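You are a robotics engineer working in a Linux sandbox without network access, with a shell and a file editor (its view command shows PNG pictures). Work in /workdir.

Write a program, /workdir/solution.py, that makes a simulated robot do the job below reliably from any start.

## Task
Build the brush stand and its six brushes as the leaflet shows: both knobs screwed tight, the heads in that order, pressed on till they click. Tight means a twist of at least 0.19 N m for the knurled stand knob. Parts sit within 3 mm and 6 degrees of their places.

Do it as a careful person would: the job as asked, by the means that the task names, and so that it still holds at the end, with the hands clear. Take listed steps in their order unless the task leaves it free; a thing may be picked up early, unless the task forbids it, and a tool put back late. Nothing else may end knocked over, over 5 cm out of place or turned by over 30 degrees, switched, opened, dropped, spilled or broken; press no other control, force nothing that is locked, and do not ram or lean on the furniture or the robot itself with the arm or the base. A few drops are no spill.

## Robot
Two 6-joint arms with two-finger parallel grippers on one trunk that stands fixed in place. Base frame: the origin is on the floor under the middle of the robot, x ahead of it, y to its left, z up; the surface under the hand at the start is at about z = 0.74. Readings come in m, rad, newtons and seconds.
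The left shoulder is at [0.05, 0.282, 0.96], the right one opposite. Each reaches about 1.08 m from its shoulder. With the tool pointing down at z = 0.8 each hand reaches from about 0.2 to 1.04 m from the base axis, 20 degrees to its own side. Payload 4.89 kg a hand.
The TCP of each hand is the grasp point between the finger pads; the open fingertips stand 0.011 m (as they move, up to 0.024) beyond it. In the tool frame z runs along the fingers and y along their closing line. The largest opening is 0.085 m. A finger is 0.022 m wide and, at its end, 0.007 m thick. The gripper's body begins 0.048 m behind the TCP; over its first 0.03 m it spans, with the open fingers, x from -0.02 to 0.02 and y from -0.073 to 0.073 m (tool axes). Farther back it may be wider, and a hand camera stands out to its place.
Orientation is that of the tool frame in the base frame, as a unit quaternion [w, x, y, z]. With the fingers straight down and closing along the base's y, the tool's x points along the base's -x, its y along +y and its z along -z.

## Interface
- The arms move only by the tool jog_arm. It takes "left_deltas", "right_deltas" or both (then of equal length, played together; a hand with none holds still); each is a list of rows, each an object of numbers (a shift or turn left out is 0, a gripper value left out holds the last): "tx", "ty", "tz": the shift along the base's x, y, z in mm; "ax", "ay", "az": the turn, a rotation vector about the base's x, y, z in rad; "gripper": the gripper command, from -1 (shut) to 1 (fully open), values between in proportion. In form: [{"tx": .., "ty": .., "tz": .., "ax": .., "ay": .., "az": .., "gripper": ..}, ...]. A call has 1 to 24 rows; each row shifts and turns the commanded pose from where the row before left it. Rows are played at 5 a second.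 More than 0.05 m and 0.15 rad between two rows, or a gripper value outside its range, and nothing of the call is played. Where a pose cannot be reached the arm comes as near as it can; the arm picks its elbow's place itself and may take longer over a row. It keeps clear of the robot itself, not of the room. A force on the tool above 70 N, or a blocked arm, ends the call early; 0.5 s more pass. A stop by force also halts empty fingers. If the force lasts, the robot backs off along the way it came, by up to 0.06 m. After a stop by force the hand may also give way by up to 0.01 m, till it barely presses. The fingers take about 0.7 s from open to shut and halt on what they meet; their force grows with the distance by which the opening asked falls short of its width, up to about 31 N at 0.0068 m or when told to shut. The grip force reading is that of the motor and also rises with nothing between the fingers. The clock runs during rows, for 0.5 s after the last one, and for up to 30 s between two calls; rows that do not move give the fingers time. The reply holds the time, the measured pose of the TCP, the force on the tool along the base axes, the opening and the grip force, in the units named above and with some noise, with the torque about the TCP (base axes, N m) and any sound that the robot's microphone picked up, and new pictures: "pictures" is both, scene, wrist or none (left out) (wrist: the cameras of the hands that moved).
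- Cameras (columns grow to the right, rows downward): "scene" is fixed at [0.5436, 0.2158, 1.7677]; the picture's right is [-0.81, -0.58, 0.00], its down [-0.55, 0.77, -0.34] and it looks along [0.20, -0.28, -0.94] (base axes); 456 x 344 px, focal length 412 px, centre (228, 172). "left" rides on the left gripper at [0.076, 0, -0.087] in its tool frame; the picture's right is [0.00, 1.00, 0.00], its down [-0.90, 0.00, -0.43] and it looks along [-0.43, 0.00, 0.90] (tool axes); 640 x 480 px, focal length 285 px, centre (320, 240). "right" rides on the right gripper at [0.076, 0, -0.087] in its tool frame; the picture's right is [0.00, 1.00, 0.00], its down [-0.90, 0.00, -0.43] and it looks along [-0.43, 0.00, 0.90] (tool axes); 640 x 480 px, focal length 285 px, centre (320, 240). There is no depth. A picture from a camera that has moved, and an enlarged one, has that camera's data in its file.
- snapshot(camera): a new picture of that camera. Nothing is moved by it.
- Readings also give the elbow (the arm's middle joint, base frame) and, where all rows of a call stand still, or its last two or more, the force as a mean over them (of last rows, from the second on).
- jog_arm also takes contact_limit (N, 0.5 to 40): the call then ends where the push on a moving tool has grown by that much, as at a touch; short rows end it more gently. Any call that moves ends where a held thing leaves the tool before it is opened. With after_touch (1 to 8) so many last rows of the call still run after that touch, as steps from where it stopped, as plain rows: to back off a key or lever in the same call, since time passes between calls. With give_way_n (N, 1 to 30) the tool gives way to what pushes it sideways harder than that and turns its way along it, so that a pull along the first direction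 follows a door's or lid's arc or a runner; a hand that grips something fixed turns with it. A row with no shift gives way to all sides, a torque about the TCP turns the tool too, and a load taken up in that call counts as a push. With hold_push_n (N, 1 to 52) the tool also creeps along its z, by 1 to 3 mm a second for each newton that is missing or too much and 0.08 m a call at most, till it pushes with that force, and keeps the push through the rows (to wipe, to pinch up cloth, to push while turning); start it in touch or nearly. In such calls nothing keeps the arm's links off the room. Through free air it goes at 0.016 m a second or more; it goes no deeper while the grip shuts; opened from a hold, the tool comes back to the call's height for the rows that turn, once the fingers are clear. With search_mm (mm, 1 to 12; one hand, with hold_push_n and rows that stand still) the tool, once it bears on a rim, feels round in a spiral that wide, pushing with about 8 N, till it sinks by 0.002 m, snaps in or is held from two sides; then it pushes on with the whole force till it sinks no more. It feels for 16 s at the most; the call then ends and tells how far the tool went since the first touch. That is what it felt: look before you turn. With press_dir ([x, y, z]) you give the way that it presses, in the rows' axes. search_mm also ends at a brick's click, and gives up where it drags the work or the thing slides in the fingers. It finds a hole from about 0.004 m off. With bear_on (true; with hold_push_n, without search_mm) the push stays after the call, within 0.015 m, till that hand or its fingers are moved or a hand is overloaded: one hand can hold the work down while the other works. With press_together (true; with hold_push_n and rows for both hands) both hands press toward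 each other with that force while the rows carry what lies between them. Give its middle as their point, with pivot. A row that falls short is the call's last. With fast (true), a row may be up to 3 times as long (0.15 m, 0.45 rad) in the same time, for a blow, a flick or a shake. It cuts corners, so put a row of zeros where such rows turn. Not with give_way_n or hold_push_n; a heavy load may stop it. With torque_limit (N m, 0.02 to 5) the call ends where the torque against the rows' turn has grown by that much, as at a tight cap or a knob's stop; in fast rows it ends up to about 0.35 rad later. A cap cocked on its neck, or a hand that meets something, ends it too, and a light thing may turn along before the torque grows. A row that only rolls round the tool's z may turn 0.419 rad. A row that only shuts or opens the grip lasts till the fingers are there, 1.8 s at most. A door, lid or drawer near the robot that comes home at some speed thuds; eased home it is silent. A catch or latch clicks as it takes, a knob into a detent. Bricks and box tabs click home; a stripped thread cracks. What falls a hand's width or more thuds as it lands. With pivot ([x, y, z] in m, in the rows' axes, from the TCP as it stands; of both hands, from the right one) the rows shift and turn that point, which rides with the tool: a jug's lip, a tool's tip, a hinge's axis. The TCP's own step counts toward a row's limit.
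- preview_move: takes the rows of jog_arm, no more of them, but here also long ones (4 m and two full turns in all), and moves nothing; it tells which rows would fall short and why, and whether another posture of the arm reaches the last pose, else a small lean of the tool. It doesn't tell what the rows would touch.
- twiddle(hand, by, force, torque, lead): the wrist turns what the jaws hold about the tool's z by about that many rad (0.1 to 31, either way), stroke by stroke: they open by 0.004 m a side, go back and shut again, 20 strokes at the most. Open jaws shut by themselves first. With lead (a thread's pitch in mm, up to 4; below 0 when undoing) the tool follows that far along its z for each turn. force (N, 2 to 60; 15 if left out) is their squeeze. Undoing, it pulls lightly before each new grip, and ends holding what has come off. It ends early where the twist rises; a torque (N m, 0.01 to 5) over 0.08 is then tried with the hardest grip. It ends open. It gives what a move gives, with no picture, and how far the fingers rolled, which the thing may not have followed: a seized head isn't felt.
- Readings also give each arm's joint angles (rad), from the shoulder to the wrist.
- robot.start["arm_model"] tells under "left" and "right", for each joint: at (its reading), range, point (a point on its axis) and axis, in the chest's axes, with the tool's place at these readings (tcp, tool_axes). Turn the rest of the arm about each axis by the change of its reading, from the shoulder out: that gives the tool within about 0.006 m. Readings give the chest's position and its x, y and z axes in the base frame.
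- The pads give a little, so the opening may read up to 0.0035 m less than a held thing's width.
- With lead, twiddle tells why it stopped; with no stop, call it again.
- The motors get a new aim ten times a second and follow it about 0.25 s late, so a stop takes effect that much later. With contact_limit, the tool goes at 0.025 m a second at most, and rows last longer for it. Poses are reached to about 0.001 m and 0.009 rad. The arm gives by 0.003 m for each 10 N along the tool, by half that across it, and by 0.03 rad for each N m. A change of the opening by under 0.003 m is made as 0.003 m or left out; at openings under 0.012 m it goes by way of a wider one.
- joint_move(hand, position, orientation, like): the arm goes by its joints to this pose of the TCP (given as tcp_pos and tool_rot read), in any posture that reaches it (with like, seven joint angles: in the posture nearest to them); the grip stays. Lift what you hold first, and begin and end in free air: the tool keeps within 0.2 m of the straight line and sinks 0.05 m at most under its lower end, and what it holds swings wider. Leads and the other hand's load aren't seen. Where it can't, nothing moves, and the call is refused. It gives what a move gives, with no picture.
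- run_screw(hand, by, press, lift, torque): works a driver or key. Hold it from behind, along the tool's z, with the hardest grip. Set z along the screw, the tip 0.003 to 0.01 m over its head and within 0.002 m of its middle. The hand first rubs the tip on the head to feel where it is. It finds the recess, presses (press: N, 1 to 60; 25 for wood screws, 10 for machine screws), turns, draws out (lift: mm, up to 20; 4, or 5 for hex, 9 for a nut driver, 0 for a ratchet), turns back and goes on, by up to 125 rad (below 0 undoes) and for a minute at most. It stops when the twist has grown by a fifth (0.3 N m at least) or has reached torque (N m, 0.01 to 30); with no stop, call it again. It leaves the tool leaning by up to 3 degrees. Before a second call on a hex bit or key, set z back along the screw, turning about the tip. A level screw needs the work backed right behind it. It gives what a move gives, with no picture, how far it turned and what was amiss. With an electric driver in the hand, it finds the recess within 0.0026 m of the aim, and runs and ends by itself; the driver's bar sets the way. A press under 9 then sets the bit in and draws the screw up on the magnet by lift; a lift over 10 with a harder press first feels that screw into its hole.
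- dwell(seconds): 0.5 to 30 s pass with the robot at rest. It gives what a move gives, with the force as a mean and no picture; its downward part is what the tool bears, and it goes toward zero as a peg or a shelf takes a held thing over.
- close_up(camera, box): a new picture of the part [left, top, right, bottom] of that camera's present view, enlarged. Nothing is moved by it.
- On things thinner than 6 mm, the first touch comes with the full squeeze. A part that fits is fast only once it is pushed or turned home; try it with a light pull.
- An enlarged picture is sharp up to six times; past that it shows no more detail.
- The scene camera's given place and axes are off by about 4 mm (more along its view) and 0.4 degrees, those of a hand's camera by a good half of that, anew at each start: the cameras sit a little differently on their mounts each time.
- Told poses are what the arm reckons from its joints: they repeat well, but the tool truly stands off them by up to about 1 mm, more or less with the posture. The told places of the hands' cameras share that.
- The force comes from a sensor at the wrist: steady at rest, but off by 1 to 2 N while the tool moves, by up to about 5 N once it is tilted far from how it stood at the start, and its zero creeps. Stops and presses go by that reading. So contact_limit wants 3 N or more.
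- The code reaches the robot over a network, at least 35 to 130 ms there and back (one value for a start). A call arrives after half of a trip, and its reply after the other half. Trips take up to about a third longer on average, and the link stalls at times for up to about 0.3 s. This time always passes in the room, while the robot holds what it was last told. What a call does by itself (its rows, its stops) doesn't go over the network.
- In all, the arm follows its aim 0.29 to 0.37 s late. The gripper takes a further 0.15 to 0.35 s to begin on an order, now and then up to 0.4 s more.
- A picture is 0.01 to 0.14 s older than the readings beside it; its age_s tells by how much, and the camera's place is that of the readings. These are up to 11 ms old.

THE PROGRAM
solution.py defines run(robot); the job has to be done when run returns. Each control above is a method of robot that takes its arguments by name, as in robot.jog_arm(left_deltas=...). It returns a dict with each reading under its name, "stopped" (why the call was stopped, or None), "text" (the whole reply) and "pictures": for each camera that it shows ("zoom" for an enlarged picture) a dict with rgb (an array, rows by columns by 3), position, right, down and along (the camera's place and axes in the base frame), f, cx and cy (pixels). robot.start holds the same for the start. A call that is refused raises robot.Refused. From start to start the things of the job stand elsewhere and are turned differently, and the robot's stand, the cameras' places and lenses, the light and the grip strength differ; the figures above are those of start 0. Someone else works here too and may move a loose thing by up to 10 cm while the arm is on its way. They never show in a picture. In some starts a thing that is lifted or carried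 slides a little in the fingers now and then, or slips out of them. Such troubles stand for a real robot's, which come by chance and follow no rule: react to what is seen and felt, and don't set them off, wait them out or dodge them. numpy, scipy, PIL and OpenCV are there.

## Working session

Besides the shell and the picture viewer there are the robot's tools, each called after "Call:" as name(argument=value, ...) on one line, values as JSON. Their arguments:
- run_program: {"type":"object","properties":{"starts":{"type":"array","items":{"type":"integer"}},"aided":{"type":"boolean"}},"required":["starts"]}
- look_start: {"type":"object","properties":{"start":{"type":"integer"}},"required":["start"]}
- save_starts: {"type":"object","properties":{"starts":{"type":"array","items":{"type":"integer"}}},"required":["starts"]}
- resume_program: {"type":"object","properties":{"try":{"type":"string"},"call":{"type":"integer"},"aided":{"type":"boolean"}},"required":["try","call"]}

Start 0 reads:
time_s: 0.0
left_tcp_pos: [0.5604, 0.2487, 1.0554]
left_tool_rot: [-0.001, -0.001, 1.0, -0.001]
left_wrist_force: [0.0, 0.0, 0.0]
left_wrist_torque: [0.0, 0.0, 0.0]
left_opening: 0.0851
left_gripper_force: 0.1
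left_joint angles: [0.073, 0.07, 0.0, 1.723, 1.791, 1.569, 0.075]
left_elbow: [0.0889, 0.4109, 1.3839]
right_tcp_pos: [0.6237, -0.2549, 1.0655]
right_tool_rot: [0.001, 0.0, 1.0, -0.001]
right_wrist_force: [0.0, 0.0, 0.0]
right_wrist_torque: [0.0, 0.0, 0.0]
right_opening: 0.0851
right_gripper_force: 0.1
right_joint angles: [0.056, 0.202, 0.0, 1.545, 1.749, 1.573, 0.056]
right_elbow: [0.145, -0.408, 1.376]
chest position: [0.0, -0.0001, 0.9602]
chest axes: [[1.0, 0.0, 0.0], [0.0, 1.0, 0.0], [0.0, 0.0, 1.0]]
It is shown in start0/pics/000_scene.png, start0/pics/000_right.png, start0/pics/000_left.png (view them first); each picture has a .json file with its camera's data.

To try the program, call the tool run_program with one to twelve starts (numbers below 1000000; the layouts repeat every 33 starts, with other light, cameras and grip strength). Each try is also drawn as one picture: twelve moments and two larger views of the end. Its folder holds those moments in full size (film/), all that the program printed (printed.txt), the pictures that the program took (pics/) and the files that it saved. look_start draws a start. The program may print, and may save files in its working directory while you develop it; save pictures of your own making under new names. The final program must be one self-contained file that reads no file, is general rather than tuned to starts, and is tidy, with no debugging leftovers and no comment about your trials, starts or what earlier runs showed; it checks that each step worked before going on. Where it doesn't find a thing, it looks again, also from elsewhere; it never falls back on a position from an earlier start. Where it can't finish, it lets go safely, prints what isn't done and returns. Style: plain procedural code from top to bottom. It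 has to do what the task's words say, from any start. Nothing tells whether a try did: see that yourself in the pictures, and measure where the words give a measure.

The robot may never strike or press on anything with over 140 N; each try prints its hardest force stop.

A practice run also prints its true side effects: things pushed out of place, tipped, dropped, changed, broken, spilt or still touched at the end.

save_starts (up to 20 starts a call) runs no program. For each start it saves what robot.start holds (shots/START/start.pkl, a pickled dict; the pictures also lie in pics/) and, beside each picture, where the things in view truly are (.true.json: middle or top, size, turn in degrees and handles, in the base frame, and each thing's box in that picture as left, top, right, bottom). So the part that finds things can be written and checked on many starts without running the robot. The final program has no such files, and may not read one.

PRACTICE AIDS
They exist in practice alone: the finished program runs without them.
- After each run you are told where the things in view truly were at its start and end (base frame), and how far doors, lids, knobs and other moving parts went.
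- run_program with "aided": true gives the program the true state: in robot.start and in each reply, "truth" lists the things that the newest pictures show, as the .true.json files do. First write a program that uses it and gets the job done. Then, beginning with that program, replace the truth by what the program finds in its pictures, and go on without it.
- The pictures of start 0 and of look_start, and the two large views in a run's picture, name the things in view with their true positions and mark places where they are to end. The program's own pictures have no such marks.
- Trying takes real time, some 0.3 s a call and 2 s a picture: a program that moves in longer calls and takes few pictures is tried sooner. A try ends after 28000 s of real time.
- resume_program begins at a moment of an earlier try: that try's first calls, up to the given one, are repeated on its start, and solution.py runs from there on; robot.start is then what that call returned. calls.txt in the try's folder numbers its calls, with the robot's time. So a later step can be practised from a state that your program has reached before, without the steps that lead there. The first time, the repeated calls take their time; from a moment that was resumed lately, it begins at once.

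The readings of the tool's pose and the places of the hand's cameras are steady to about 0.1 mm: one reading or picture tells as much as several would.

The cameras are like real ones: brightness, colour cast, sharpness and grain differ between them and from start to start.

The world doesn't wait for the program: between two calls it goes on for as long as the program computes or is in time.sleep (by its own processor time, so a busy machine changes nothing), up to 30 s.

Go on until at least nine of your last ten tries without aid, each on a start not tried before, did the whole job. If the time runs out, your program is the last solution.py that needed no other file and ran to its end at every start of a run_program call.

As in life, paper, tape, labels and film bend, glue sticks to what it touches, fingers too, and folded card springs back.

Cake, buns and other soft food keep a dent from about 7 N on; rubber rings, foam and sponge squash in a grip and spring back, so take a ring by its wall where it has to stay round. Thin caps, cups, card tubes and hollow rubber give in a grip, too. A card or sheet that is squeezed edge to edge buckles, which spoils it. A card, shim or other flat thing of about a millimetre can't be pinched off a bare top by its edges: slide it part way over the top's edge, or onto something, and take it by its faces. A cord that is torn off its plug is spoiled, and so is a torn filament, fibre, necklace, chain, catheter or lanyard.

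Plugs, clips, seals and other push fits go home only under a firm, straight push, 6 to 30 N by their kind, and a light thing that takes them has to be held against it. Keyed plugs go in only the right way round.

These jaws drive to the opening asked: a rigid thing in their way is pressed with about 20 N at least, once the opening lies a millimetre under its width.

```bash
cd /workdir; ls -laR . | head -50; cat start0/pics/*.json; nproc; free -g; python3 -c "import cv2, scipy, numpy; print(cv2.__version__, scipy.__version__, numpy.__version__)"
```

```text
.:
total 16
drwxr-xr-x  4 agent agent 4096 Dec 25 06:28 .
drwxr-xr-x 22 root  root  4096 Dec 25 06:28 ..
drwxr-xr-x  2 agent agent 4096 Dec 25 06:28 pics
drwxr-xr-x  3 agent agent 4096 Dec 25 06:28 start0

./pics:
total 8
drwxr-xr-x 2 agent agent 4096 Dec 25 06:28 .
drwxr-xr-x 4 agent agent 4096 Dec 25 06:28 ..

./start0:
total 12
drwxr-xr-x 3 agent agent 4096 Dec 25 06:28 .
drwxr-xr-x 4 agent agent 4096 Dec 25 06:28 ..
drwxr-xr-x 2 agent agent 4096 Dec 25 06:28 pics

./start0/pics:
total 1172
drwxr-xr-x 2 agent agent   4096 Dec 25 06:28 .
drwxr-xr-x 3 agent agent   4096 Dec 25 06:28 ..
-rw-r--r-- 1 agent agent    194 Jan  1  1970 000_left.json
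-rw-r--r-- 1 agent agent 410277 Jan  1  1970 000_left.png
-rw-r--r-- 1 agent agent    194 Jan  1  1970 000_right.json
-rw-r--r-- 1 agent agent 477891 Jan  1  1970 000_right.png
-rw-r--r-- 1 agent agent    198 Jan  1  1970 000_scene.json
-rw-r--r-- 1 agent agent 283857 Jan  1  1970 000_scene.png
{"position": [0.4849, 0.2482, 1.1434], "right": [-0.0026, 1.0, -0.0007], "down": [0.903, 0.0027, 0.4296], "along": [0.4296, 0.0005, -0.903], "f": 284.6, "cx": 320.0, "cy": 240.0, "age_s": 0.023}{"position": [0.5475, -0.2543, 1.1526], "right": [-0.0, 1.0, -0.001], "down": [0.9016, 0.0005, 0.4326], "along": [0.4326, -0.0009, -0.9016], "f": 284.6, "cx": 320.0, "cy": 240.0, "age_s": 0.049}{"position": [0.5436, 0.2158, 1.7677], "right": [-0.814, -0.5809, 0.0], "down": [-0.5467, 0.7661, -0.3379], "along": [0.1963, -0.2751, -0.9412], "f": 412.0, "cx": 228.0, "cy": 172.0, "age_s": 0.088}2
               total        used        free      shared  buff/cache   available
Mem:               3           0           3           0           0           3
Swap:              0           0           0
4.12.0 1.16.1 2.3.5
```

View /workdir/start0/pics/000_scene.png

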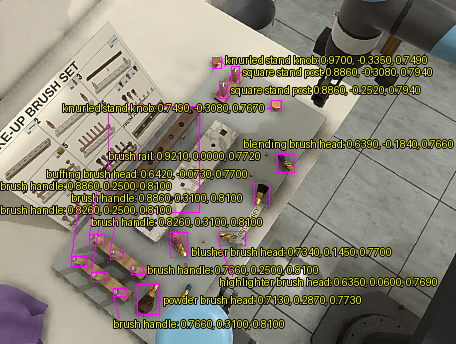

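View /workdir/start0/pics/000_right.png

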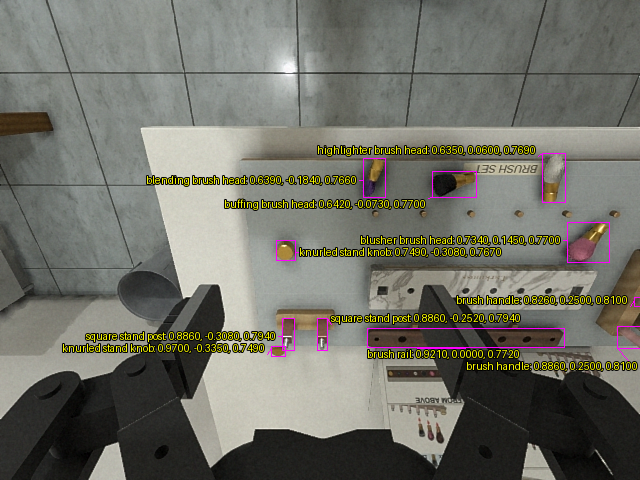

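View /workdir/start0/pics/000_left.png

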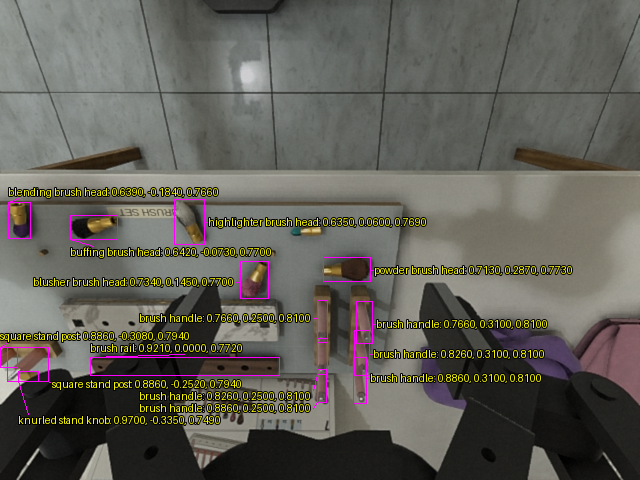

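Call:
save_starts(starts=[0,1,2,3,4,5,6,7,8,9,10,11,12,13,14,15,16,17,18,19])

```text
shots/0: start.pkl, pics/000_scene.true.json, pics/000_right.true.json, pics/000_left.true.json
shots/1: start.pkl, pics/000_scene.true.json, pics/000_right.true.json, pics/000_left.true.json
shots/2: start.pkl, pics/000_scene.true.json, pics/000_right.true.json, pics/000_left.true.json
shots/3: start.pkl, pics/000_scene.true.json, pics/000_right.true.json, pics/000_left.true.json
shots/4: start.pkl, pics/000_scene.true.json, pics/000_right.true.json, pics/000_left.true.json
shots/5: start.pkl, pics/000_scene.true.json, pics/000_right.true.json, pics/000_left.true.json
shots/6: start.pkl, pics/000_scene.true.json, pics/000_right.true.json, pics/000_left.true.json
shots/7: start.pkl, pics/000_scene.true.json, pics/000_right.true.json, pics/000_left.true.json
shots/8: start.pkl, pics/000_scene.true.json, pics/000_right.true.json, pics/000_left.true.json
shots/9: start.pkl, pics/000_scene.true.json, pics/000_right.true.json, pics/000_left.true.json
shots/10: start.pkl, pics/000_scene.true.json, pics/000_right.true.json, pics/000_left.true.json
shots/11: start.pkl, pics/000_scene.true.json, pics/000_right.true.json, pics/000_left.true.json
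shots/12: start.pkl, pics/000_scene.true.json, pics/000_right.true.json, pics/000_left.true.json
shots/13: start.pkl, pics/000_scene.true.json, pics/000_right.true.json, pics/000_left.true.json
shots/14: start.pkl, pics/000_scene.true.json, pics/000_right.true.json, pics/000_left.true.json
shots/15: start.pkl, pics/000_scene.true.json, pics/000_right.true.json, pics/000_left.true.json
shots/16: start.pkl, pics/000_scene.true.json, pics/000_right.true.json, pics/000_left.true.json
shots/17: start.pkl, pics/000_scene.true.json, pics/000_right.true.json, pics/000_left.true.json
shots/18: start.pkl, pics/000_scene.true.json, pics/000_right.true.json, pics/000_left.true.json
shots/19: start.pkl, pics/000_scene.true.json, pics/000_right.true.json, pics/000_left.true.json
```

Call:
look_start(start=1)

```text
time_s: 0.0
left_tcp_pos: [0.6576, 0.4132, 1.1019]
left_tool_rot: [0.0, 0.0, 1.0, 0.0]
left_wrist_force: [0.0, 0.0, 0.0]
left_wrist_torque: [0.0, 0.0, 0.0]
left_opening: 0.0852
left_gripper_force: 0.1
left_joint angles: [-0.215, 0.216, 0.0, 1.433, 1.651, 1.571, -0.215]
left_elbow: [0.1511, 0.4329, 1.3748]
right_tcp_pos: [0.5384, -0.1561, 1.0368]
right_tool_rot: [0.0, 0.0, 1.0, 0.0]
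right_wrist_force: [0.0, 0.0, 0.0]
right_wrist_torque: [0.0, 0.0, 0.0]
right_opening: 0.0852
right_gripper_force: 0.1
right_joint angles: [0.257, 0.12, 0.0, 1.716, 1.836, 1.571, 0.257]
right_elbow: [0.1081, -0.4001, 1.3819]
chest position: [-0.0, -0.0001, 0.9601]
chest axes: [[1.0, 0.0, 0.0], [0.0, 1.0, 0.0], [0.0, 0.0, 1.0]]
pictures: runs/002_start1/pics/000_scene.png, runs/002_start1/pics/000_right.png, runs/002_start1/pics/000_left.png
```

```bash
cd /workdir; ls shots/0 shots/0/pics; python3 -c "
import json
for c in ['scene','right','left']:
    d=json.load(open(f'shots/0/pics/000_{c}.true.json'))
    print(c)
    if isinstance(d,dict):
        for k,v in d.items(): print(k,v)
    else:
        for v in d: print(v)
"; python3 -c "
import pickle
d=pickle.load(open('shots/0/start.pkl','rb'))
for k,v in d.items():
    if k!='pictures': print(k,v)
print(d['pictures']['left'].keys())
"
```

```text
shots/0:
pics
start.pkl

shots/0/pics:
000_left.json
000_left.png
000_left.true.json
000_right.json
000_right.png
000_right.true.json
000_scene.json
000_scene.png
000_scene.true.json
scene
time_s 0.0
things [{'name': 'brush rail', 'centre': [0.921, 0.0, 0.772], 'size': [0.34, 0.036, 0.008], 'yaw': -90.0, 'tilt': 0, 'foot_top_z': [0.768, 0.776], 'box': [108, 106, 199, 212]}, {'name': 'square stand post', 'centre': [0.886, -0.252, 0.794], 'size': [0.016, 0.016, 0.073], 'yaw': -90.0, 'tilt': 0, 'foot_top_z': [0.758, 0.831], 'box': [219, 81, 227, 98]}, {'name': 'square stand post', 'centre': [0.886, -0.308, 0.794], 'size': [0.016, 0.016, 0.073], 'yaw': -90.0, 'tilt': 0, 'foot_top_z': [0.758, 0.831], 'box': [231, 66, 239, 83]}, {'name': 'brush handle', 'centre': [0.766, 0.31, 0.81], 'size': [0.014, 0.014, 0.105], 'yaw': -90.0, 'tilt': 0, 'foot_top_z': [0.758, 0.863], 'box': [113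, 288, 126, 296]}, {'name': 'brush handle', 'centre': [0.766, 0.25, 0.81], 'size': [0.014, 0.014, 0.105], 'yaw': -90.0, 'tilt': 0, 'foot_top_z': [0.758, 0.863], 'box': [131, 265, 143, 274]}, {'name': 'brush handle', 'centre': [0.826, 0.31, 0.81], 'size': [0.014, 0.014, 0.105], 'yaw': -90.0, 'tilt': 0, 'foot_top_z': [0.758, 0.863], 'box': [91, 272, 106, 281]}, {'name': 'brush handle', 'centre': [0.826, 0.25, 0.81], 'size': [0.014, 0.014, 0.105], 'yaw': -90.0, 'tilt': 0, 'foot_top_z': [0.758, 0.863], 'box': [110, 249, 123, 259]}, {'name': 'brush handle', 'centre': [0.886, 0.31, 0.81], 'size': [0.014, 0.014, 0.105], 'yaw': -90.0, 'tilt': 0, 'foot_top_z': [0.758, 0.863], 'box': [71, 256, 87, 266]}, {'name': 'brush handle', 'centre': [0.886, 0.25, 0.81], 'size': [0.014, 0.014, 0.105], 'yaw': -90.0, 'tilt': 0, 'foot_top_z': [0.758, 0.863], 'box': [89, 234, 104, 245]}, {'name': 'knurled stand knob', 'centre': [0.749, -0.308, 0.767], 'size': [0.026, 0.026, 0.018], 'yaw': 102.0, 'tilt': 0, 'foot_top_z': [0.758, 0.776], 'box': [271, 100, 281, 111]}, {'name': 'knurled stand knob', 'centre': [0.97, -0.335, 0.749], 'size': [0.026, 0.026, 0.018], 'yaw': 121.0, 'tilt': 0, 'foot_top_z': [0.74, 0.758], 'box': [212, 57, 221, 68]}, {'name': 'powder brush head', 'centre': [0.713, 0.287, 0.773], 'size': [0.036, 0.036, 0.07], 'yaw': -80.0, 'tilt': 79, 'foot_top_z': [0.748, 0.797], 'box': [137, 284, 159, 314]}, {'name': 'blusher brush head', 'centre': [0.734, 0.145, 0.77], 'size': [0.03, 0.03, 0.063], 'yaw': 151.0, 'tilt': 82, 'foot_top_z': [0.751, 0.789], 'box': [170, 232, 187, 257]}, {'name': 'buffing brush head', 'centre': [0.642, -0.073, 0.77], 'size': [0.03, 0.03, 0.051], 'yaw': 103.0, 'tilt': 82, 'foot_top_z': [0.751, 0.788], 'box': [254, 183, 269, 205]}, {'name': 'highlighter brush head',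 'centre': [0.635, 0.06, 0.769], 'size': [0.023, 0.023, 0.067], 'yaw': 14.0, 'tilt': 85, 'foot_top_z': [0.755, 0.783], 'box': [219, 231, 245, 245]}, {'name': 'blending brush head', 'centre': [0.639, -0.184, 0.766], 'size': [0.016, 0.016, 0.053], 'yaw': 72.0, 'tilt': 90, 'foot_top_z': [0.758, 0.774], 'box': [277, 154, 294, 172]}]
right
time_s 0.0
things [{'name': 'brush rail', 'centre': [0.921, 0.0, 0.772], 'size': [0.34, 0.036, 0.008], 'yaw': -90.0, 'tilt': 0, 'foot_top_z': [0.768, 0.776], 'box': [367, 328, 564, 347]}, {'name': 'square stand post', 'centre': [0.886, -0.252, 0.794], 'size': [0.016, 0.016, 0.073], 'yaw': -90.0, 'tilt': 0, 'foot_top_z': [0.758, 0.831], 'box': [317, 318, 327, 350]}, {'name': 'square stand post', 'centre': [0.886, -0.308, 0.794], 'size': [0.016, 0.016, 0.073], 'yaw': -90.0, 'tilt': 0, 'foot_top_z': [0.758, 0.831], 'box': [282, 318, 294, 350]}, {'name': 'brush handle', 'centre': [0.766, 0.31, 0.81], 'size': [0.014, 0.014, 0.105], 'yaw': -90.0, 'tilt': 0, 'foot_top_z': [0.758, 0.863]}, {'name': 'brush handle', 'centre': [0.766, 0.25, 0.81], 'size': [0.014, 0.014, 0.105], 'yaw': -90.0, 'tilt': 0, 'foot_top_z': [0.758, 0.863]}, {'name': 'brush handle', 'centre': [0.826, 0.31, 0.81], 'size': [0.014, 0.014, 0.105], 'yaw': -90.0, 'tilt': 0, 'foot_top_z': [0.758, 0.863]}, {'name': 'brush handle', 'centre': [0.826, 0.25, 0.81], 'size': [0.014, 0.014, 0.105], 'yaw': -90.0, 'tilt': 0, 'foot_top_z': [0.758, 0.863], 'box': [634, 297, 640, 306]}, {'name': 'brush handle', 'centre': [0.886, 0.31, 0.81], 'size': [0.014, 0.014, 0.105], 'yaw': -90.0, 'tilt': 0, 'foot_top_z': [0.758, 0.863]}, {'name': 'brush handle', 'centre': [0.886, 0.25, 0.81], 'size': [0.014, 0.014, 0.105], 'yaw': -90.0, 'tilt': 0, 'foot_top_z': [0.758, 0.863], 'box': [617, 326, 640, 348]},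 {'name': 'knurled stand knob', 'centre': [0.749, -0.308, 0.767], 'size': [0.026, 0.026, 0.018], 'yaw': 102.0, 'tilt': 0, 'foot_top_z': [0.758, 0.776], 'box': [276, 240, 295, 260]}, {'name': 'knurled stand knob', 'centre': [0.97, -0.335, 0.749], 'size': [0.026, 0.026, 0.018], 'yaw': 121.0, 'tilt': 0, 'foot_top_z': [0.74, 0.758], 'box': [271, 346, 285, 356]}, {'name': 'powder brush head', 'centre': [0.713, 0.287, 0.773], 'size': [0.036, 0.036, 0.07], 'yaw': -80.0, 'tilt': 79, 'foot_top_z': [0.748, 0.797]}, {'name': 'blusher brush head', 'centre': [0.734, 0.145, 0.77], 'size': [0.03, 0.03, 0.063], 'yaw': 151.0, 'tilt': 82, 'foot_top_z': [0.751, 0.789], 'box': [567, 222, 609, 262]}, {'name': 'buffing brush head', 'centre': [0.642, -0.073, 0.77], 'size': [0.03, 0.03, 0.051], 'yaw': 103.0, 'tilt': 82, 'foot_top_z': [0.751, 0.788], 'box': [432, 171, 476, 197]}, {'name': 'highlighter brush head', 'centre': [0.635, 0.06, 0.769], 'size': [0.023, 0.023, 0.067], 'yaw': 14.0, 'tilt': 85, 'foot_top_z': [0.755, 0.783], 'box': [542, 153, 565, 202]}, {'name': 'blending brush head', 'centre': [0.639, -0.184, 0.766], 'size': [0.016, 0.016, 0.053], 'yaw': 72.0, 'tilt': 90, 'foot_top_z': [0.758, 0.774], 'box': [363, 158, 385, 197]}]
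left
time_s 0.0
things [{'name': 'brush rail', 'centre': [0.921, 0.0, 0.772], 'size': [0.34, 0.036, 0.008], 'yaw': -90.0, 'tilt': 0, 'foot_top_z': [0.768, 0.776], 'box': [90, 357, 279, 375]}, {'name': 'square stand post', 'centre': [0.886, -0.252, 0.794], 'size': [0.016, 0.016, 0.073], 'yaw': -90.0, 'tilt': 0, 'foot_top_z': [0.758, 0.831], 'box': [7, 347, 48, 381]}, {'name': 'square stand post', 'centre': [0.886, -0.308, 0.794], 'size': [0.016, 0.016, 0.073], 'yaw': -90.0, 'tilt': 0, 'foot_top_z': [0.758, 0.831], 'box': [0, 347, 17, 367]}, {'name': 'brush handle', 'centre': [0.766, 0.31, 0.81], 'size': [0.014, 0.014, 0.105], 'yaw': -90.0, 'tilt': 0, 'foot_top_z': [0.758, 0.863], 'box': [356, 301, 372, 343]}, {'name': 'brush handle', 'centre': [0.766, 0.25, 0.81], 'size': [0.014, 0.014, 0.105], 'yaw': -90.0, 'tilt': 0, 'foot_top_z': [0.758, 0.863], 'box': [317, 300, 327, 342]}, {'name': 'brush handle', 'centre': [0.826, 0.31, 0.81], 'size': [0.014, 0.014, 0.105], 'yaw': -90.0, 'tilt': 0, 'foot_top_z': [0.758, 0.863], 'box': [354, 330, 369, 375]}, {'name': 'brush handle', 'centre': [0.826, 0.25, 0.81], 'size': [0.014, 0.014, 0.105], 'yaw': -90.0, 'tilt': 0, 'foot_top_z': [0.758, 0.863], 'box': [317, 338, 327, 374]}, {'name': 'brush handle', 'centre': [0.886, 0.31, 0.81], 'size': [0.014, 0.014, 0.105], 'yaw': -90.0, 'tilt': 0, 'foot_top_z': [0.758, 0.863], 'box': [353, 357, 366, 403]}, {'name': 'brush handle', 'centre': [0.886, 0.25, 0.81], 'size': [0.014, 0.014, 0.105], 'yaw': -90.0, 'tilt': 0, 'foot_top_z': [0.758, 0.863], 'box': [317, 369, 326, 402]}, {'name': 'knurled stand knob', 'centre': [0.749, -0.308, 0.767], 'size': [0.026, 0.026, 0.018], 'yaw': 102.0, 'tilt': 0, 'foot_top_z': [0.758, 0.776]}, {'name': 'knurled stand knob', 'centre': [0.97, -0.335, 0.749], 'size':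 [0.026, 0.026, 0.018], 'yaw': 121.0, 'tilt': 0, 'foot_top_z': [0.74, 0.758], 'box': [18, 371, 38, 381]}, {'name': 'powder brush head', 'centre': [0.713, 0.287, 0.773], 'size': [0.036, 0.036, 0.07], 'yaw': -80.0, 'tilt': 79, 'foot_top_z': [0.748, 0.797], 'box': [323, 257, 370, 281]}, {'name': 'blusher brush head', 'centre': [0.734, 0.145, 0.77], 'size': [0.03, 0.03, 0.063], 'yaw': 151.0, 'tilt': 82, 'foot_top_z': [0.751, 0.789], 'box': [240, 261, 268, 298]}, {'name': 'buffing brush head', 'centre': [0.642, -0.073, 0.77], 'size': [0.03, 0.03, 0.051], 'yaw': 103.0, 'tilt': 82, 'foot_top_z': [0.751, 0.788], 'box': [70, 215, 117, 239]}, {'name': 'highlighter brush head', 'centre': [0.635, 0.06, 0.769], 'size': [0.023, 0.023, 0.067], 'yaw': 14.0, 'tilt': 85, 'foot_top_z': [0.755, 0.783], 'box': [174, 199, 204, 244]}, {'name': 'blending brush head', 'centre': [0.639, -0.184, 0.766], 'size': [0.016, 0.016, 0.053], 'yaw': 72.0, 'tilt': 90, 'foot_top_z': [0.758, 0.774], 'box': [8, 202, 30, 238]}]
stopped None
text time_s: 0.0
left_tcp_pos: [0.5604, 0.2487, 1.0554]
left_tool_rot: [-0.001, -0.001, 1.0, -0.001]
left_wrist_force: [0.0, 0.0, 0.0]
left_wrist_torque: [0.0, 0.0, 0.0]
left_opening: 0.0851
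left_gripper_force: 0.1
left_joint angles: [0.073, 0.07, 0.0, 1.723, 1.791, 1.569, 0.075]
left_elbow: [0.0889, 0.4109, 1.3839]
right_tcp_pos: [0.6237, -0.2549, 1.0655]
right_tool_rot: [0.001, 0.0, 1.0, -0.001]
right_wrist_force: [0.0, 0.0, 0.0]
right_wrist_torque: [0.0, 0.0, 0.0]
right_opening: 0.0851
right_gripper_force: 0.1
right_joint angles: [0.056, 0.202, 0.0, 1.545, 1.749, 1.573, 0.056]
right_elbow: [0.145, -0.408, 1.376]
chest position: [0.0, -0.0001, 0.9602]
chest axes: [[1.0, 0.0, 0.0], [0.0, 1.0, 0.0], [0.0, 0.0, 1.0]]
time_s 0.0
left_tcp_pos [0.5604, 0.2487, 1.0554]
left_tool_rot [-0.001, -0.001, 1.0, -0.001]
left_wrist_force [0.0, 0.0, 0.0]
left_wrist_torque [0.0, 0.0, 0.0]
left_opening 0.0851
left_gripper_force 0.1
left_joint angles [0.073, 0.07, 0.0, 1.723, 1.791, 1.569, 0.075]
left_elbow [0.0889, 0.4109, 1.3839]
right_tcp_pos [0.6237, -0.2549, 1.0655]
right_tool_rot [0.001, 0.0, 1.0, -0.001]
right_wrist_force [0.0, 0.0, 0.0]
right_wrist_torque [0.0, 0.0, 0.0]
right_opening 0.0851
right_gripper_force 0.1
right_joint angles [0.056, 0.202, 0.0, 1.545, 1.749, 1.573, 0.056]
right_elbow [0.145, -0.408, 1.376]
chest position [0.0, -0.0001, 0.9602]
chest axes [[1.0, 0.0, 0.0], [0.0, 1.0, 0.0], [0.0, 0.0, 1.0]]
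arm_model {'left': {'at': [0.07348, 0.06999, 0.0, 1.72229, 1.79088, 1.56975, 0.07575], 'range': [[-2.96706, 2.96706], [-1.65806, 1.95477], [0.0, 0.0], [0.03491, 2.86234], [-1.15192, 4.76475], [-2.96706, 2.96706], [-3.05433, 3.05433]], 'point': [[0.06, 0.42, 0.0], [0.0499, 0.2824, 0.0], [0.0499, 0.2824, 0.0], [0.0891, 0.4108, 0.424], [0.4705, 0.3827, 0.3378], [0.4612, 0.2561, 0.3378], [0.5608, 0.2486, 0.2377]], 'axis': [[0.0, 0.0, -1.0], [0.0735, 0.9973, 0.0], [0.0, 0.0, 0.0], [0.0735, 0.9973, 0.0], [-0.0735, -0.9973, 0.0], [0.9973, -0.0735, -0.0014], [0.0015, 0.001, 1.0]], 'slides': [False, False, False, False, False, False, False], 'tcp': [0.5605, 0.2485, 0.0956], 'tool_axes': [[-1.0, -0.0021, 0.0015], [-0.0021, 1.0, -0.001], [-0.0015, -0.001, -1.0]]}, 'right': {'at': [0.05533, 0.20316, 0.0, 1.54462, 1.74934, 1.57219, 0.0555], 'range': [[-2.96706, 2.96706], [-1.65806, 1.95477], [0.0, 0.0], [0.03491, 2.86234], [-1.15192, 4.76475], [-2.96706, 2.96706], [-3.05433, 3.05433]], 'point': [[0.06, -0.42, 0.0], [0.0524, -0.2822, 0.0], [0.0524, -0.2822, 0.0], [0.1452, -0.4083, 0.4163], [0.5305, -0.3869, 0.3473], [0.5235, -0.2601, 0.3473], [0.6235, -0.2547, 0.2474]], 'axis': [[0.0, 0.0, 1.0], [-0.0553, 0.9985, 0.0], [0.0, 0.0, 0.0], [-0.0553, 0.9985, 0.0], [0.0553, -0.9985, 0.0], [-0.9985, -0.0553, -0.0016], [0.0017, -0.0012, -1.0]], 'slides': [False, False, False, False, False, False, False], 'tcp': [0.6237, -0.2549, 0.1054], 'tool_axes': [[-1.0, 0.0003, -0.0017], [0.0003, 1.0, -0.0012], [0.0017, -0.0012, -1.0]]}}
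dict_keys(['position', 'right', 'down', 'along', 'f', 'cx', 'cy', 'age_s', 'rgb'])
```

View /workdir/runs/002_start1/pics/000_scene.png

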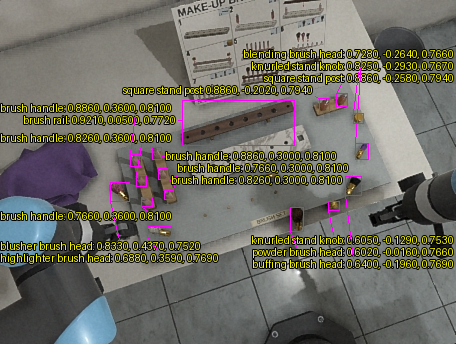

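View /workdir/runs/002_start1/pics/000_right.png

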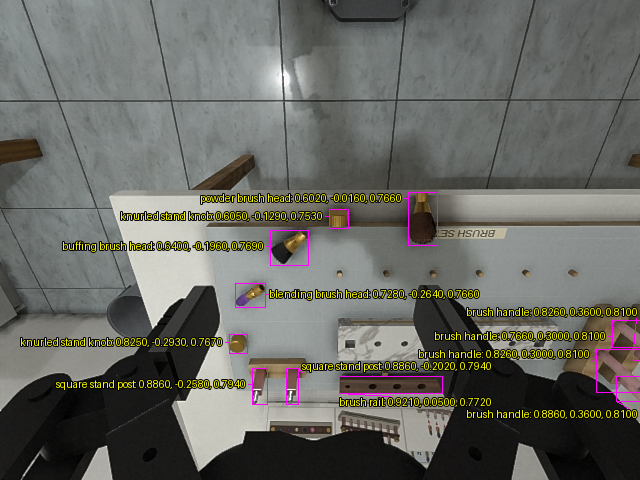

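```bash
cd /workdir; mkdir -p tools v; cat > tools/truth.py <<'E'
import json,sys,glob
def load(s):
    out={}
    for c in ['scene','right','left']:
        d=json.load(open(f'/workdir/shots/{s}/pics/000_{c}.true.json'))
        for t in d['things']:
            out[(t['name'],tuple(t['centre']))]=t
    return list(out.values())
if __name__=='__main__':
  for s in map(int,sys.argv[1:]):
    print('start',s)
    T=load(s)
    hs=[t for t in T if t['name']=='brush handle']
    print('  handles',len(hs),[t['centre'][:2] for t in hs][:2], hs[0]['yaw'],hs[0]['foot_top_z'])
    for t in sorted(T,key=lambda t:t['name']):
        if t['name']=='brush handle': continue
        print('  ',t['name'][:14].ljust(14),t['centre'],t['size'],t['yaw'],t['tilt'],t['foot_top_z'],{k:v for k,v in t.items() if k not in('name','centre','size','yaw','tilt','foot_top_z','box')} or '')
E
python3 tools/truth.py 0 1 2 3 4 5 6 7 8
python3 -c "
import cv2
im=cv2.imread('shots/0/pics/000_scene.png'); cv2.imwrite('v/a.png',cv2.resize(im,None,fx=3,fy=3,interpolation=cv2.INTER_CUBIC))
"
```

```text
start 0
  handles 6 [[0.766, 0.31], [0.766, 0.25]] -90.0 [0.758, 0.863]
   blending brush [0.639, -0.184, 0.766] [0.016, 0.016, 0.053] 72.0 90 [0.758, 0.774] 
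   blusher brush  [0.734, 0.145, 0.77] [0.03, 0.03, 0.063] 151.0 82 [0.751, 0.789] 
   brush rail     [0.921, 0.0, 0.772] [0.34, 0.036, 0.008] -90.0 0 [0.768, 0.776] 
   buffing brush  [0.642, -0.073, 0.77] [0.03, 0.03, 0.051] 103.0 82 [0.751, 0.788] 
   highlighter br [0.635, 0.06, 0.769] [0.023, 0.023, 0.067] 14.0 85 [0.755, 0.783] 
   knurled stand  [0.749, -0.308, 0.767] [0.026, 0.026, 0.018] 102.0 0 [0.758, 0.776] 
   knurled stand  [0.97, -0.335, 0.749] [0.026, 0.026, 0.018] 121.0 0 [0.74, 0.758] 
   powder brush h [0.713, 0.287, 0.773] [0.036, 0.036, 0.07] -80.0 79 [0.748, 0.797] 
   square stand p [0.886, -0.252, 0.794] [0.016, 0.016, 0.073] -90.0 0 [0.758, 0.831] 
   square stand p [0.886, -0.308, 0.794] [0.016, 0.016, 0.073] -90.0 0 [0.758, 0.831] 
start 1
  handles 6 [[0.766, 0.36], [0.766, 0.3]] -90.0 [0.758, 0.863]
   blending brush [0.728, -0.264, 0.766] [0.016, 0.016, 0.053] 37.0 90 [0.756, 0.776] 
   blusher brush  [0.833, 0.437, 0.752] [0.03, 0.03, 0.063] 109.0 81 [0.727, 0.778] 
   brush rail     [0.921, 0.05, 0.772] [0.34, 0.036, 0.008] -90.0 0 [0.768, 0.776] 
   buffing brush  [0.64, -0.196, 0.769] [0.03, 0.03, 0.051] 64.0 81 [0.747, 0.792] 
   highlighter br [0.688, 0.359, 0.769] [0.023, 0.023, 0.067] 165.0 85 [0.752, 0.785] 
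   knurled stand  [0.825, -0.293, 0.767] [0.026, 0.026, 0.018] 134.0 0 [0.758, 0.776] 
   knurled stand  [0.605, -0.129, 0.753] [0.026, 0.026, 0.018] -88.0 87 [0.734, 0.771] 
   powder brush h [0.602, -0.016, 0.766] [0.036, 0.036, 0.07] 153.0 55 [0.729, 0.804] 
   square stand p [0.886, -0.202, 0.794] [0.016, 0.016, 0.073] -90.0 0 [0.758, 0.831] 
   square stand p [0.886, -0.258, 0.794] [0.016, 0.016, 0.073] -90.0 0 [0.758, 0.831] 
start 2
  handles 6 [[0.766, 0.41], [0.766, 0.35]] -90.0 [0.758, 0.863]
   blending brush [0.689, -0.112, 0.766] [0.016, 0.016, 0.053] 35.0 90 [0.755, 0.777] 
   blusher brush  [0.983, 0.442, 0.752] [0.03, 0.03, 0.063] -1.0 83 [0.73, 0.774] 
   brush rail     [0.921, 0.1, 0.772] [0.34, 0.036, 0.008] -90.0 0 [0.768, 0.776] 
   buffing brush  [0.788, -0.314, 0.752] [0.03, 0.03, 0.051] 146.0 82 [0.727, 0.776] 
   highlighter br [0.752, 0.124, 0.769] [0.023, 0.023, 0.067] -35.0 84 [0.751, 0.787] 
   knurled stand  [0.764, -0.166, 0.767] [0.026, 0.026, 0.018] -46.0 0 [0.758, 0.776] 
   knurled stand  [0.738, 0.057, 0.767] [0.026, 0.026, 0.018] 150.0 0 [0.758, 0.776] 
   powder brush h [0.688, -0.227, 0.773] [0.036, 0.036, 0.07] -99.0 79 [0.741, 0.804] 
   square stand p [0.886, -0.152, 0.794] [0.016, 0.016, 0.073] -90.0 0 [0.758, 0.831] 
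   square stand p [0.886, -0.208, 0.794] [0.016, 0.016, 0.073] -90.0 0 [0.758, 0.831] 
start 3
  handles 6 [[0.766, 0.31], [0.766, 0.25]] -90.0 [0.758, 0.863]
   blending brush [0.93, -0.342, 0.766] [0.016, 0.016, 0.053] -30.0 90 [0.757, 0.776] 
   blusher brush  [0.726, 0.189, 0.77] [0.03, 0.03, 0.063] 155.0 82 [0.747, 0.792] 
   brush rail     [0.921, 0.0, 0.772] [0.34, 0.036, 0.008] -90.0 0 [0.768, 0.776] 
   buffing brush  [0.775, -0.223, 0.769] [0.03, 0.03, 0.051] -25.0 81 [0.747, 0.792] 
   highlighter br [0.663, 0.283, 0.769] [0.023, 0.023, 0.067] -9.0 84 [0.751, 0.787] 
   knurled stand  [0.706, -0.327, 0.767] [0.026, 0.026, 0.018] -176.0 0 [0.758, 0.776] 
   knurled stand  [0.868, -0.205, 0.767] [0.026, 0.026, 0.018] 21.0 0 [0.758, 0.776] 
   powder brush h [0.692, -0.002, 0.772] [0.036, 0.036, 0.07] -109.0 79 [0.744, 0.8] 
   square stand p [0.886, -0.252, 0.794] [0.016, 0.016, 0.073] -90.0 0 [0.758, 0.831] 
   square stand p [0.886, -0.308, 0.794] [0.016, 0.016, 0.073] -90.0 0 [0.758, 0.831] 
start 4
  handles 6 [[0.766, 0.26], [0.766, 0.2]] -90.0 [0.758, 0.863]
   blending brush [0.767, -0.385, 0.766] [0.016, 0.016, 0.053] -177.0 90 [0.757, 0.775] 
   blusher brush  [0.599, -0.078, 0.763] [0.03, 0.03, 0.063] -155.0 58 [0.731, 0.796] 
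   brush rail     [0.921, -0.05, 0.772] [0.34, 0.036, 0.008] -90.0 0 [0.768, 0.776] 
   buffing brush  [0.857, -0.486, 0.751] [0.03, 0.03, 0.051] -158.0 81 [0.733, 0.77] 
   highlighter br [0.632, 0.157, 0.769] [0.023, 0.023, 0.067] 172.0 85 [0.752, 0.785] 
   knurled stand  [0.743, -0.199, 0.767] [0.026, 0.026, 0.018] 119.0 0 [0.758, 0.776] 
   knurled stand  [0.825, -0.383, 0.767] [0.026, 0.026, 0.018] 45.0 0 [0.758, 0.776] 
   powder brush h [0.667, -0.306, 0.773] [0.036, 0.036, 0.07] 128.0 79 [0.747, 0.798] 
   square stand p [0.886, -0.302, 0.794] [0.016, 0.016, 0.073] -90.0 0 [0.758, 0.831] 
   square stand p [0.886, -0.358, 0.794] [0.016, 0.016, 0.073] -90.0 0 [0.758, 0.831] 
start 5
  handles 6 [[0.766, 0.41], [0.766, 0.35]] -90.0 [0.758, 0.863]
   blending brush [0.732, -0.069, 0.766] [0.016, 0.016, 0.053] -14.0 90 [0.756, 0.776] 
   blusher brush  [0.706, 0.135, 0.77] [0.03, 0.03, 0.063] -176.0 82 [0.747, 0.792] 
   brush rail     [0.921, 0.1, 0.772] [0.34, 0.036, 0.008] -90.0 0 [0.768, 0.776] 
   buffing brush  [0.699, 0.086, 0.769] [0.03, 0.03, 0.051] 60.0 82 [0.745, 0.794] 
   highlighter br [0.644, -0.161, 0.769] [0.023, 0.023, 0.067] 163.0 84 [0.751, 0.787] 
   knurled stand  [0.699, -0.251, 0.767] [0.026, 0.026, 0.018] 142.0 0 [0.758, 0.776] 
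   knurled stand  [0.994, -0.195, 0.749] [0.026, 0.026, 0.018] -121.0 180 [0.74, 0.758] 
   powder brush h [0.594, 0.161, 0.76] [0.036, 0.036, 0.07] 149.0 98 [0.734, 0.787] 
   square stand p [0.886, -0.152, 0.794] [0.016, 0.016, 0.073] -90.0 0 [0.758, 0.831] 
   square stand p [0.886, -0.208, 0.794] [0.016, 0.016, 0.073] -90.0 0 [0.758, 0.831] 
start 6
  handles 6 [[0.766, 0.21], [0.766, 0.15]] -90.0 [0.758, 0.863]
   blending brush [0.749, -0.114, 0.766] [0.016, 0.016, 0.053] -35.0 90 [0.756, 0.776] 
   blusher brush  [0.707, 0.196, 0.77] [0.03, 0.03, 0.063] 11.0 81 [0.747, 0.794] 
   brush rail     [0.921, -0.1, 0.772] [0.34, 0.036, 0.008] -90.0 0 [0.768, 0.776] 
   buffing brush  [0.602, -0.125, 0.761] [0.03, 0.03, 0.051] 144.0 107 [0.733, 0.788] 
   highlighter br [0.65, 0.069, 0.769] [0.023, 0.023, 0.067] -108.0 85 [0.752, 0.785] 
   knurled stand  [0.643, -0.195, 0.767] [0.026, 0.026, 0.018] 103.0 0 [0.758, 0.776] 
   knurled stand  [0.737, -0.26, 0.767] [0.026, 0.026, 0.018] 62.0 0 [0.758, 0.776] 
   powder brush h [0.719, 0.071, 0.772] [0.036, 0.036, 0.07] 89.0 79 [0.744, 0.8] 
   square stand p [0.886, -0.352, 0.794] [0.016, 0.016, 0.073] -90.0 0 [0.758, 0.831] 
   square stand p [0.886, -0.408, 0.794] [0.016, 0.016, 0.073] -90.0 0 [0.758, 0.831] 
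start 7
  handles 6 [[0.766, 0.36], [0.766, 0.3]] -90.0 [0.758, 0.863]
   blending brush [0.676, 0.069, 0.766] [0.016, 0.016, 0.053] 17.0 90 [0.758, 0.774] 
   blusher brush  [0.745, 0.045, 0.77] [0.03, 0.03, 0.063] -66.0 82 [0.751, 0.789] 
   brush rail     [0.921, 0.05, 0.772] [0.34, 0.036, 0.008] -90.0 0 [0.768, 0.776] 
   buffing brush  [0.848, -0.212, 0.77] [0.03, 0.03, 0.051] 60.0 82 [0.751, 0.788] 
   highlighter br [0.671, 0.344, 0.769] [0.023, 0.023, 0.067] 25.0 85 [0.754, 0.783] 
   knurled stand  [0.964, -0.332, 0.753] [0.026, 0.026, 0.018] -142.0 87 [0.736, 0.77] 
   knurled stand  [0.663, -0.24, 0.767] [0.026, 0.026, 0.018] 75.0 0 [0.758, 0.776] 
   powder brush h [0.643, 0.154, 0.772] [0.036, 0.036, 0.07] -160.0 78 [0.747, 0.797] 
   square stand p [0.886, -0.202, 0.794] [0.016, 0.016, 0.073] -90.0 0 [0.758, 0.831] 
   square stand p [0.886, -0.258, 0.794] [0.016, 0.016, 0.073] -90.0 0 [0.758, 0.831] 
start 8
  handles 6 [[0.766, 0.31], [0.766, 0.25]] -90.0 [0.758, 0.863]
   blending brush [0.626, 0.099, 0.766] [0.016, 0.016, 0.053] 128.0 90 [0.756, 0.776] 
   blusher brush  [0.629, 0.24, 0.77] [0.03, 0.03, 0.063] -115.0 82 [0.747, 0.792] 
   brush rail     [0.921, 0.0, 0.772] [0.34, 0.036, 0.008] -90.0 0 [0.768, 0.776] 
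   buffing brush  [0.674, -0.218, 0.769] [0.03, 0.03, 0.051] 78.0 81 [0.747, 0.792] 
   highlighter br [0.74, -0.275, 0.769] [0.023, 0.023, 0.067] -29.0 85 [0.752, 0.785] 
   knurled stand  [0.621, -0.061, 0.767] [0.026, 0.026, 0.018] -23.0 0 [0.758, 0.776] 
   knurled stand  [0.901, -0.379, 0.749] [0.026, 0.026, 0.018] -164.0 0 [0.74, 0.758] 
   powder brush h [0.715, -0.151, 0.772] [0.036, 0.036, 0.07] -42.0 78 [0.743, 0.802] 
   square stand p [0.886, -0.252, 0.794] [0.016, 0.016, 0.073] -90.0 0 [0.758, 0.831] 
   square stand p [0.886, -0.308, 0.794] [0.016, 0.016, 0.073] -90.0 0 [0.758, 0.831] 
```

View /workdir/v/a.png

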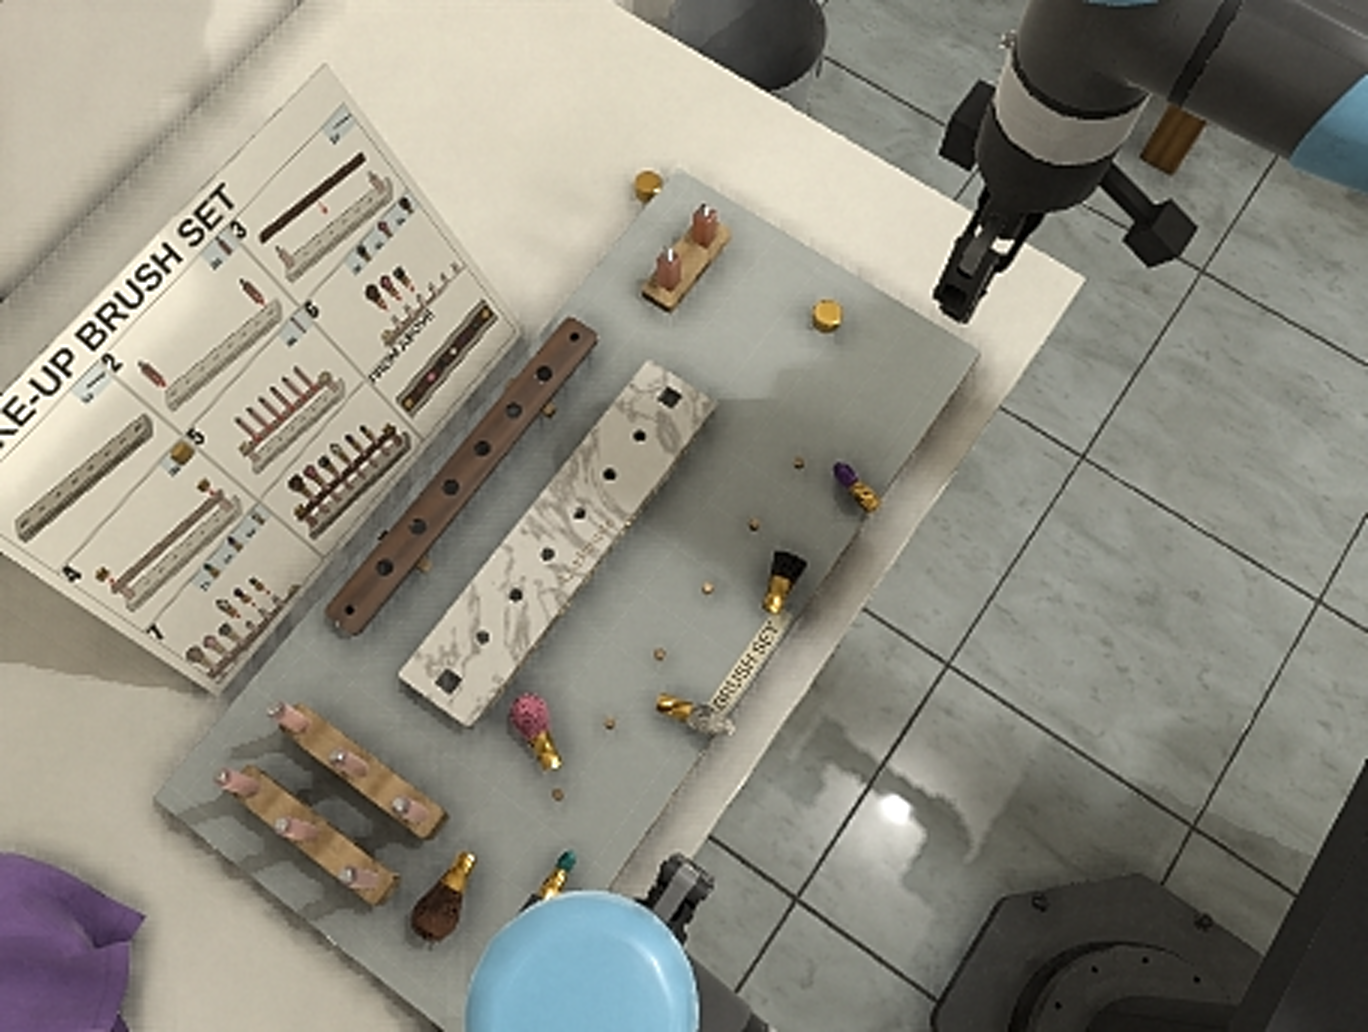

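Call:
save_starts(starts=[20,21,22,23,24,25,26,27,28,29,30,31,32])

```text
shots/20: start.pkl, pics/000_scene.true.json, pics/000_right.true.json, pics/000_left.true.json
shots/21: start.pkl, pics/000_scene.true.json, pics/000_right.true.json, pics/000_left.true.json
shots/22: start.pkl, pics/000_scene.true.json, pics/000_right.true.json, pics/000_left.true.json
shots/23: start.pkl, pics/000_scene.true.json, pics/000_right.true.json, pics/000_left.true.json
shots/24: start.pkl, pics/000_scene.true.json, pics/000_right.true.json, pics/000_left.true.json
shots/25: start.pkl, pics/000_scene.true.json, pics/000_right.true.json, pics/000_left.true.json
shots/26: start.pkl, pics/000_scene.true.json, pics/000_right.true.json, pics/000_left.true.json
shots/27: start.pkl, pics/000_scene.true.json, pics/000_right.true.json, pics/000_left.true.json
shots/28: start.pkl, pics/000_scene.true.json, pics/000_right.true.json, pics/000_left.true.json
shots/29: start.pkl, pics/000_scene.true.json, pics/000_right.true.json, pics/000_left.true.json
shots/30: start.pkl, pics/000_scene.true.json, pics/000_right.true.json, pics/000_left.true.json
shots/31: start.pkl, pics/000_scene.true.json, pics/000_right.true.json, pics/000_left.true.json
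shots/32: start.pkl, pics/000_scene.true.json, pics/000_right.true.json, pics/000_left.true.json
```

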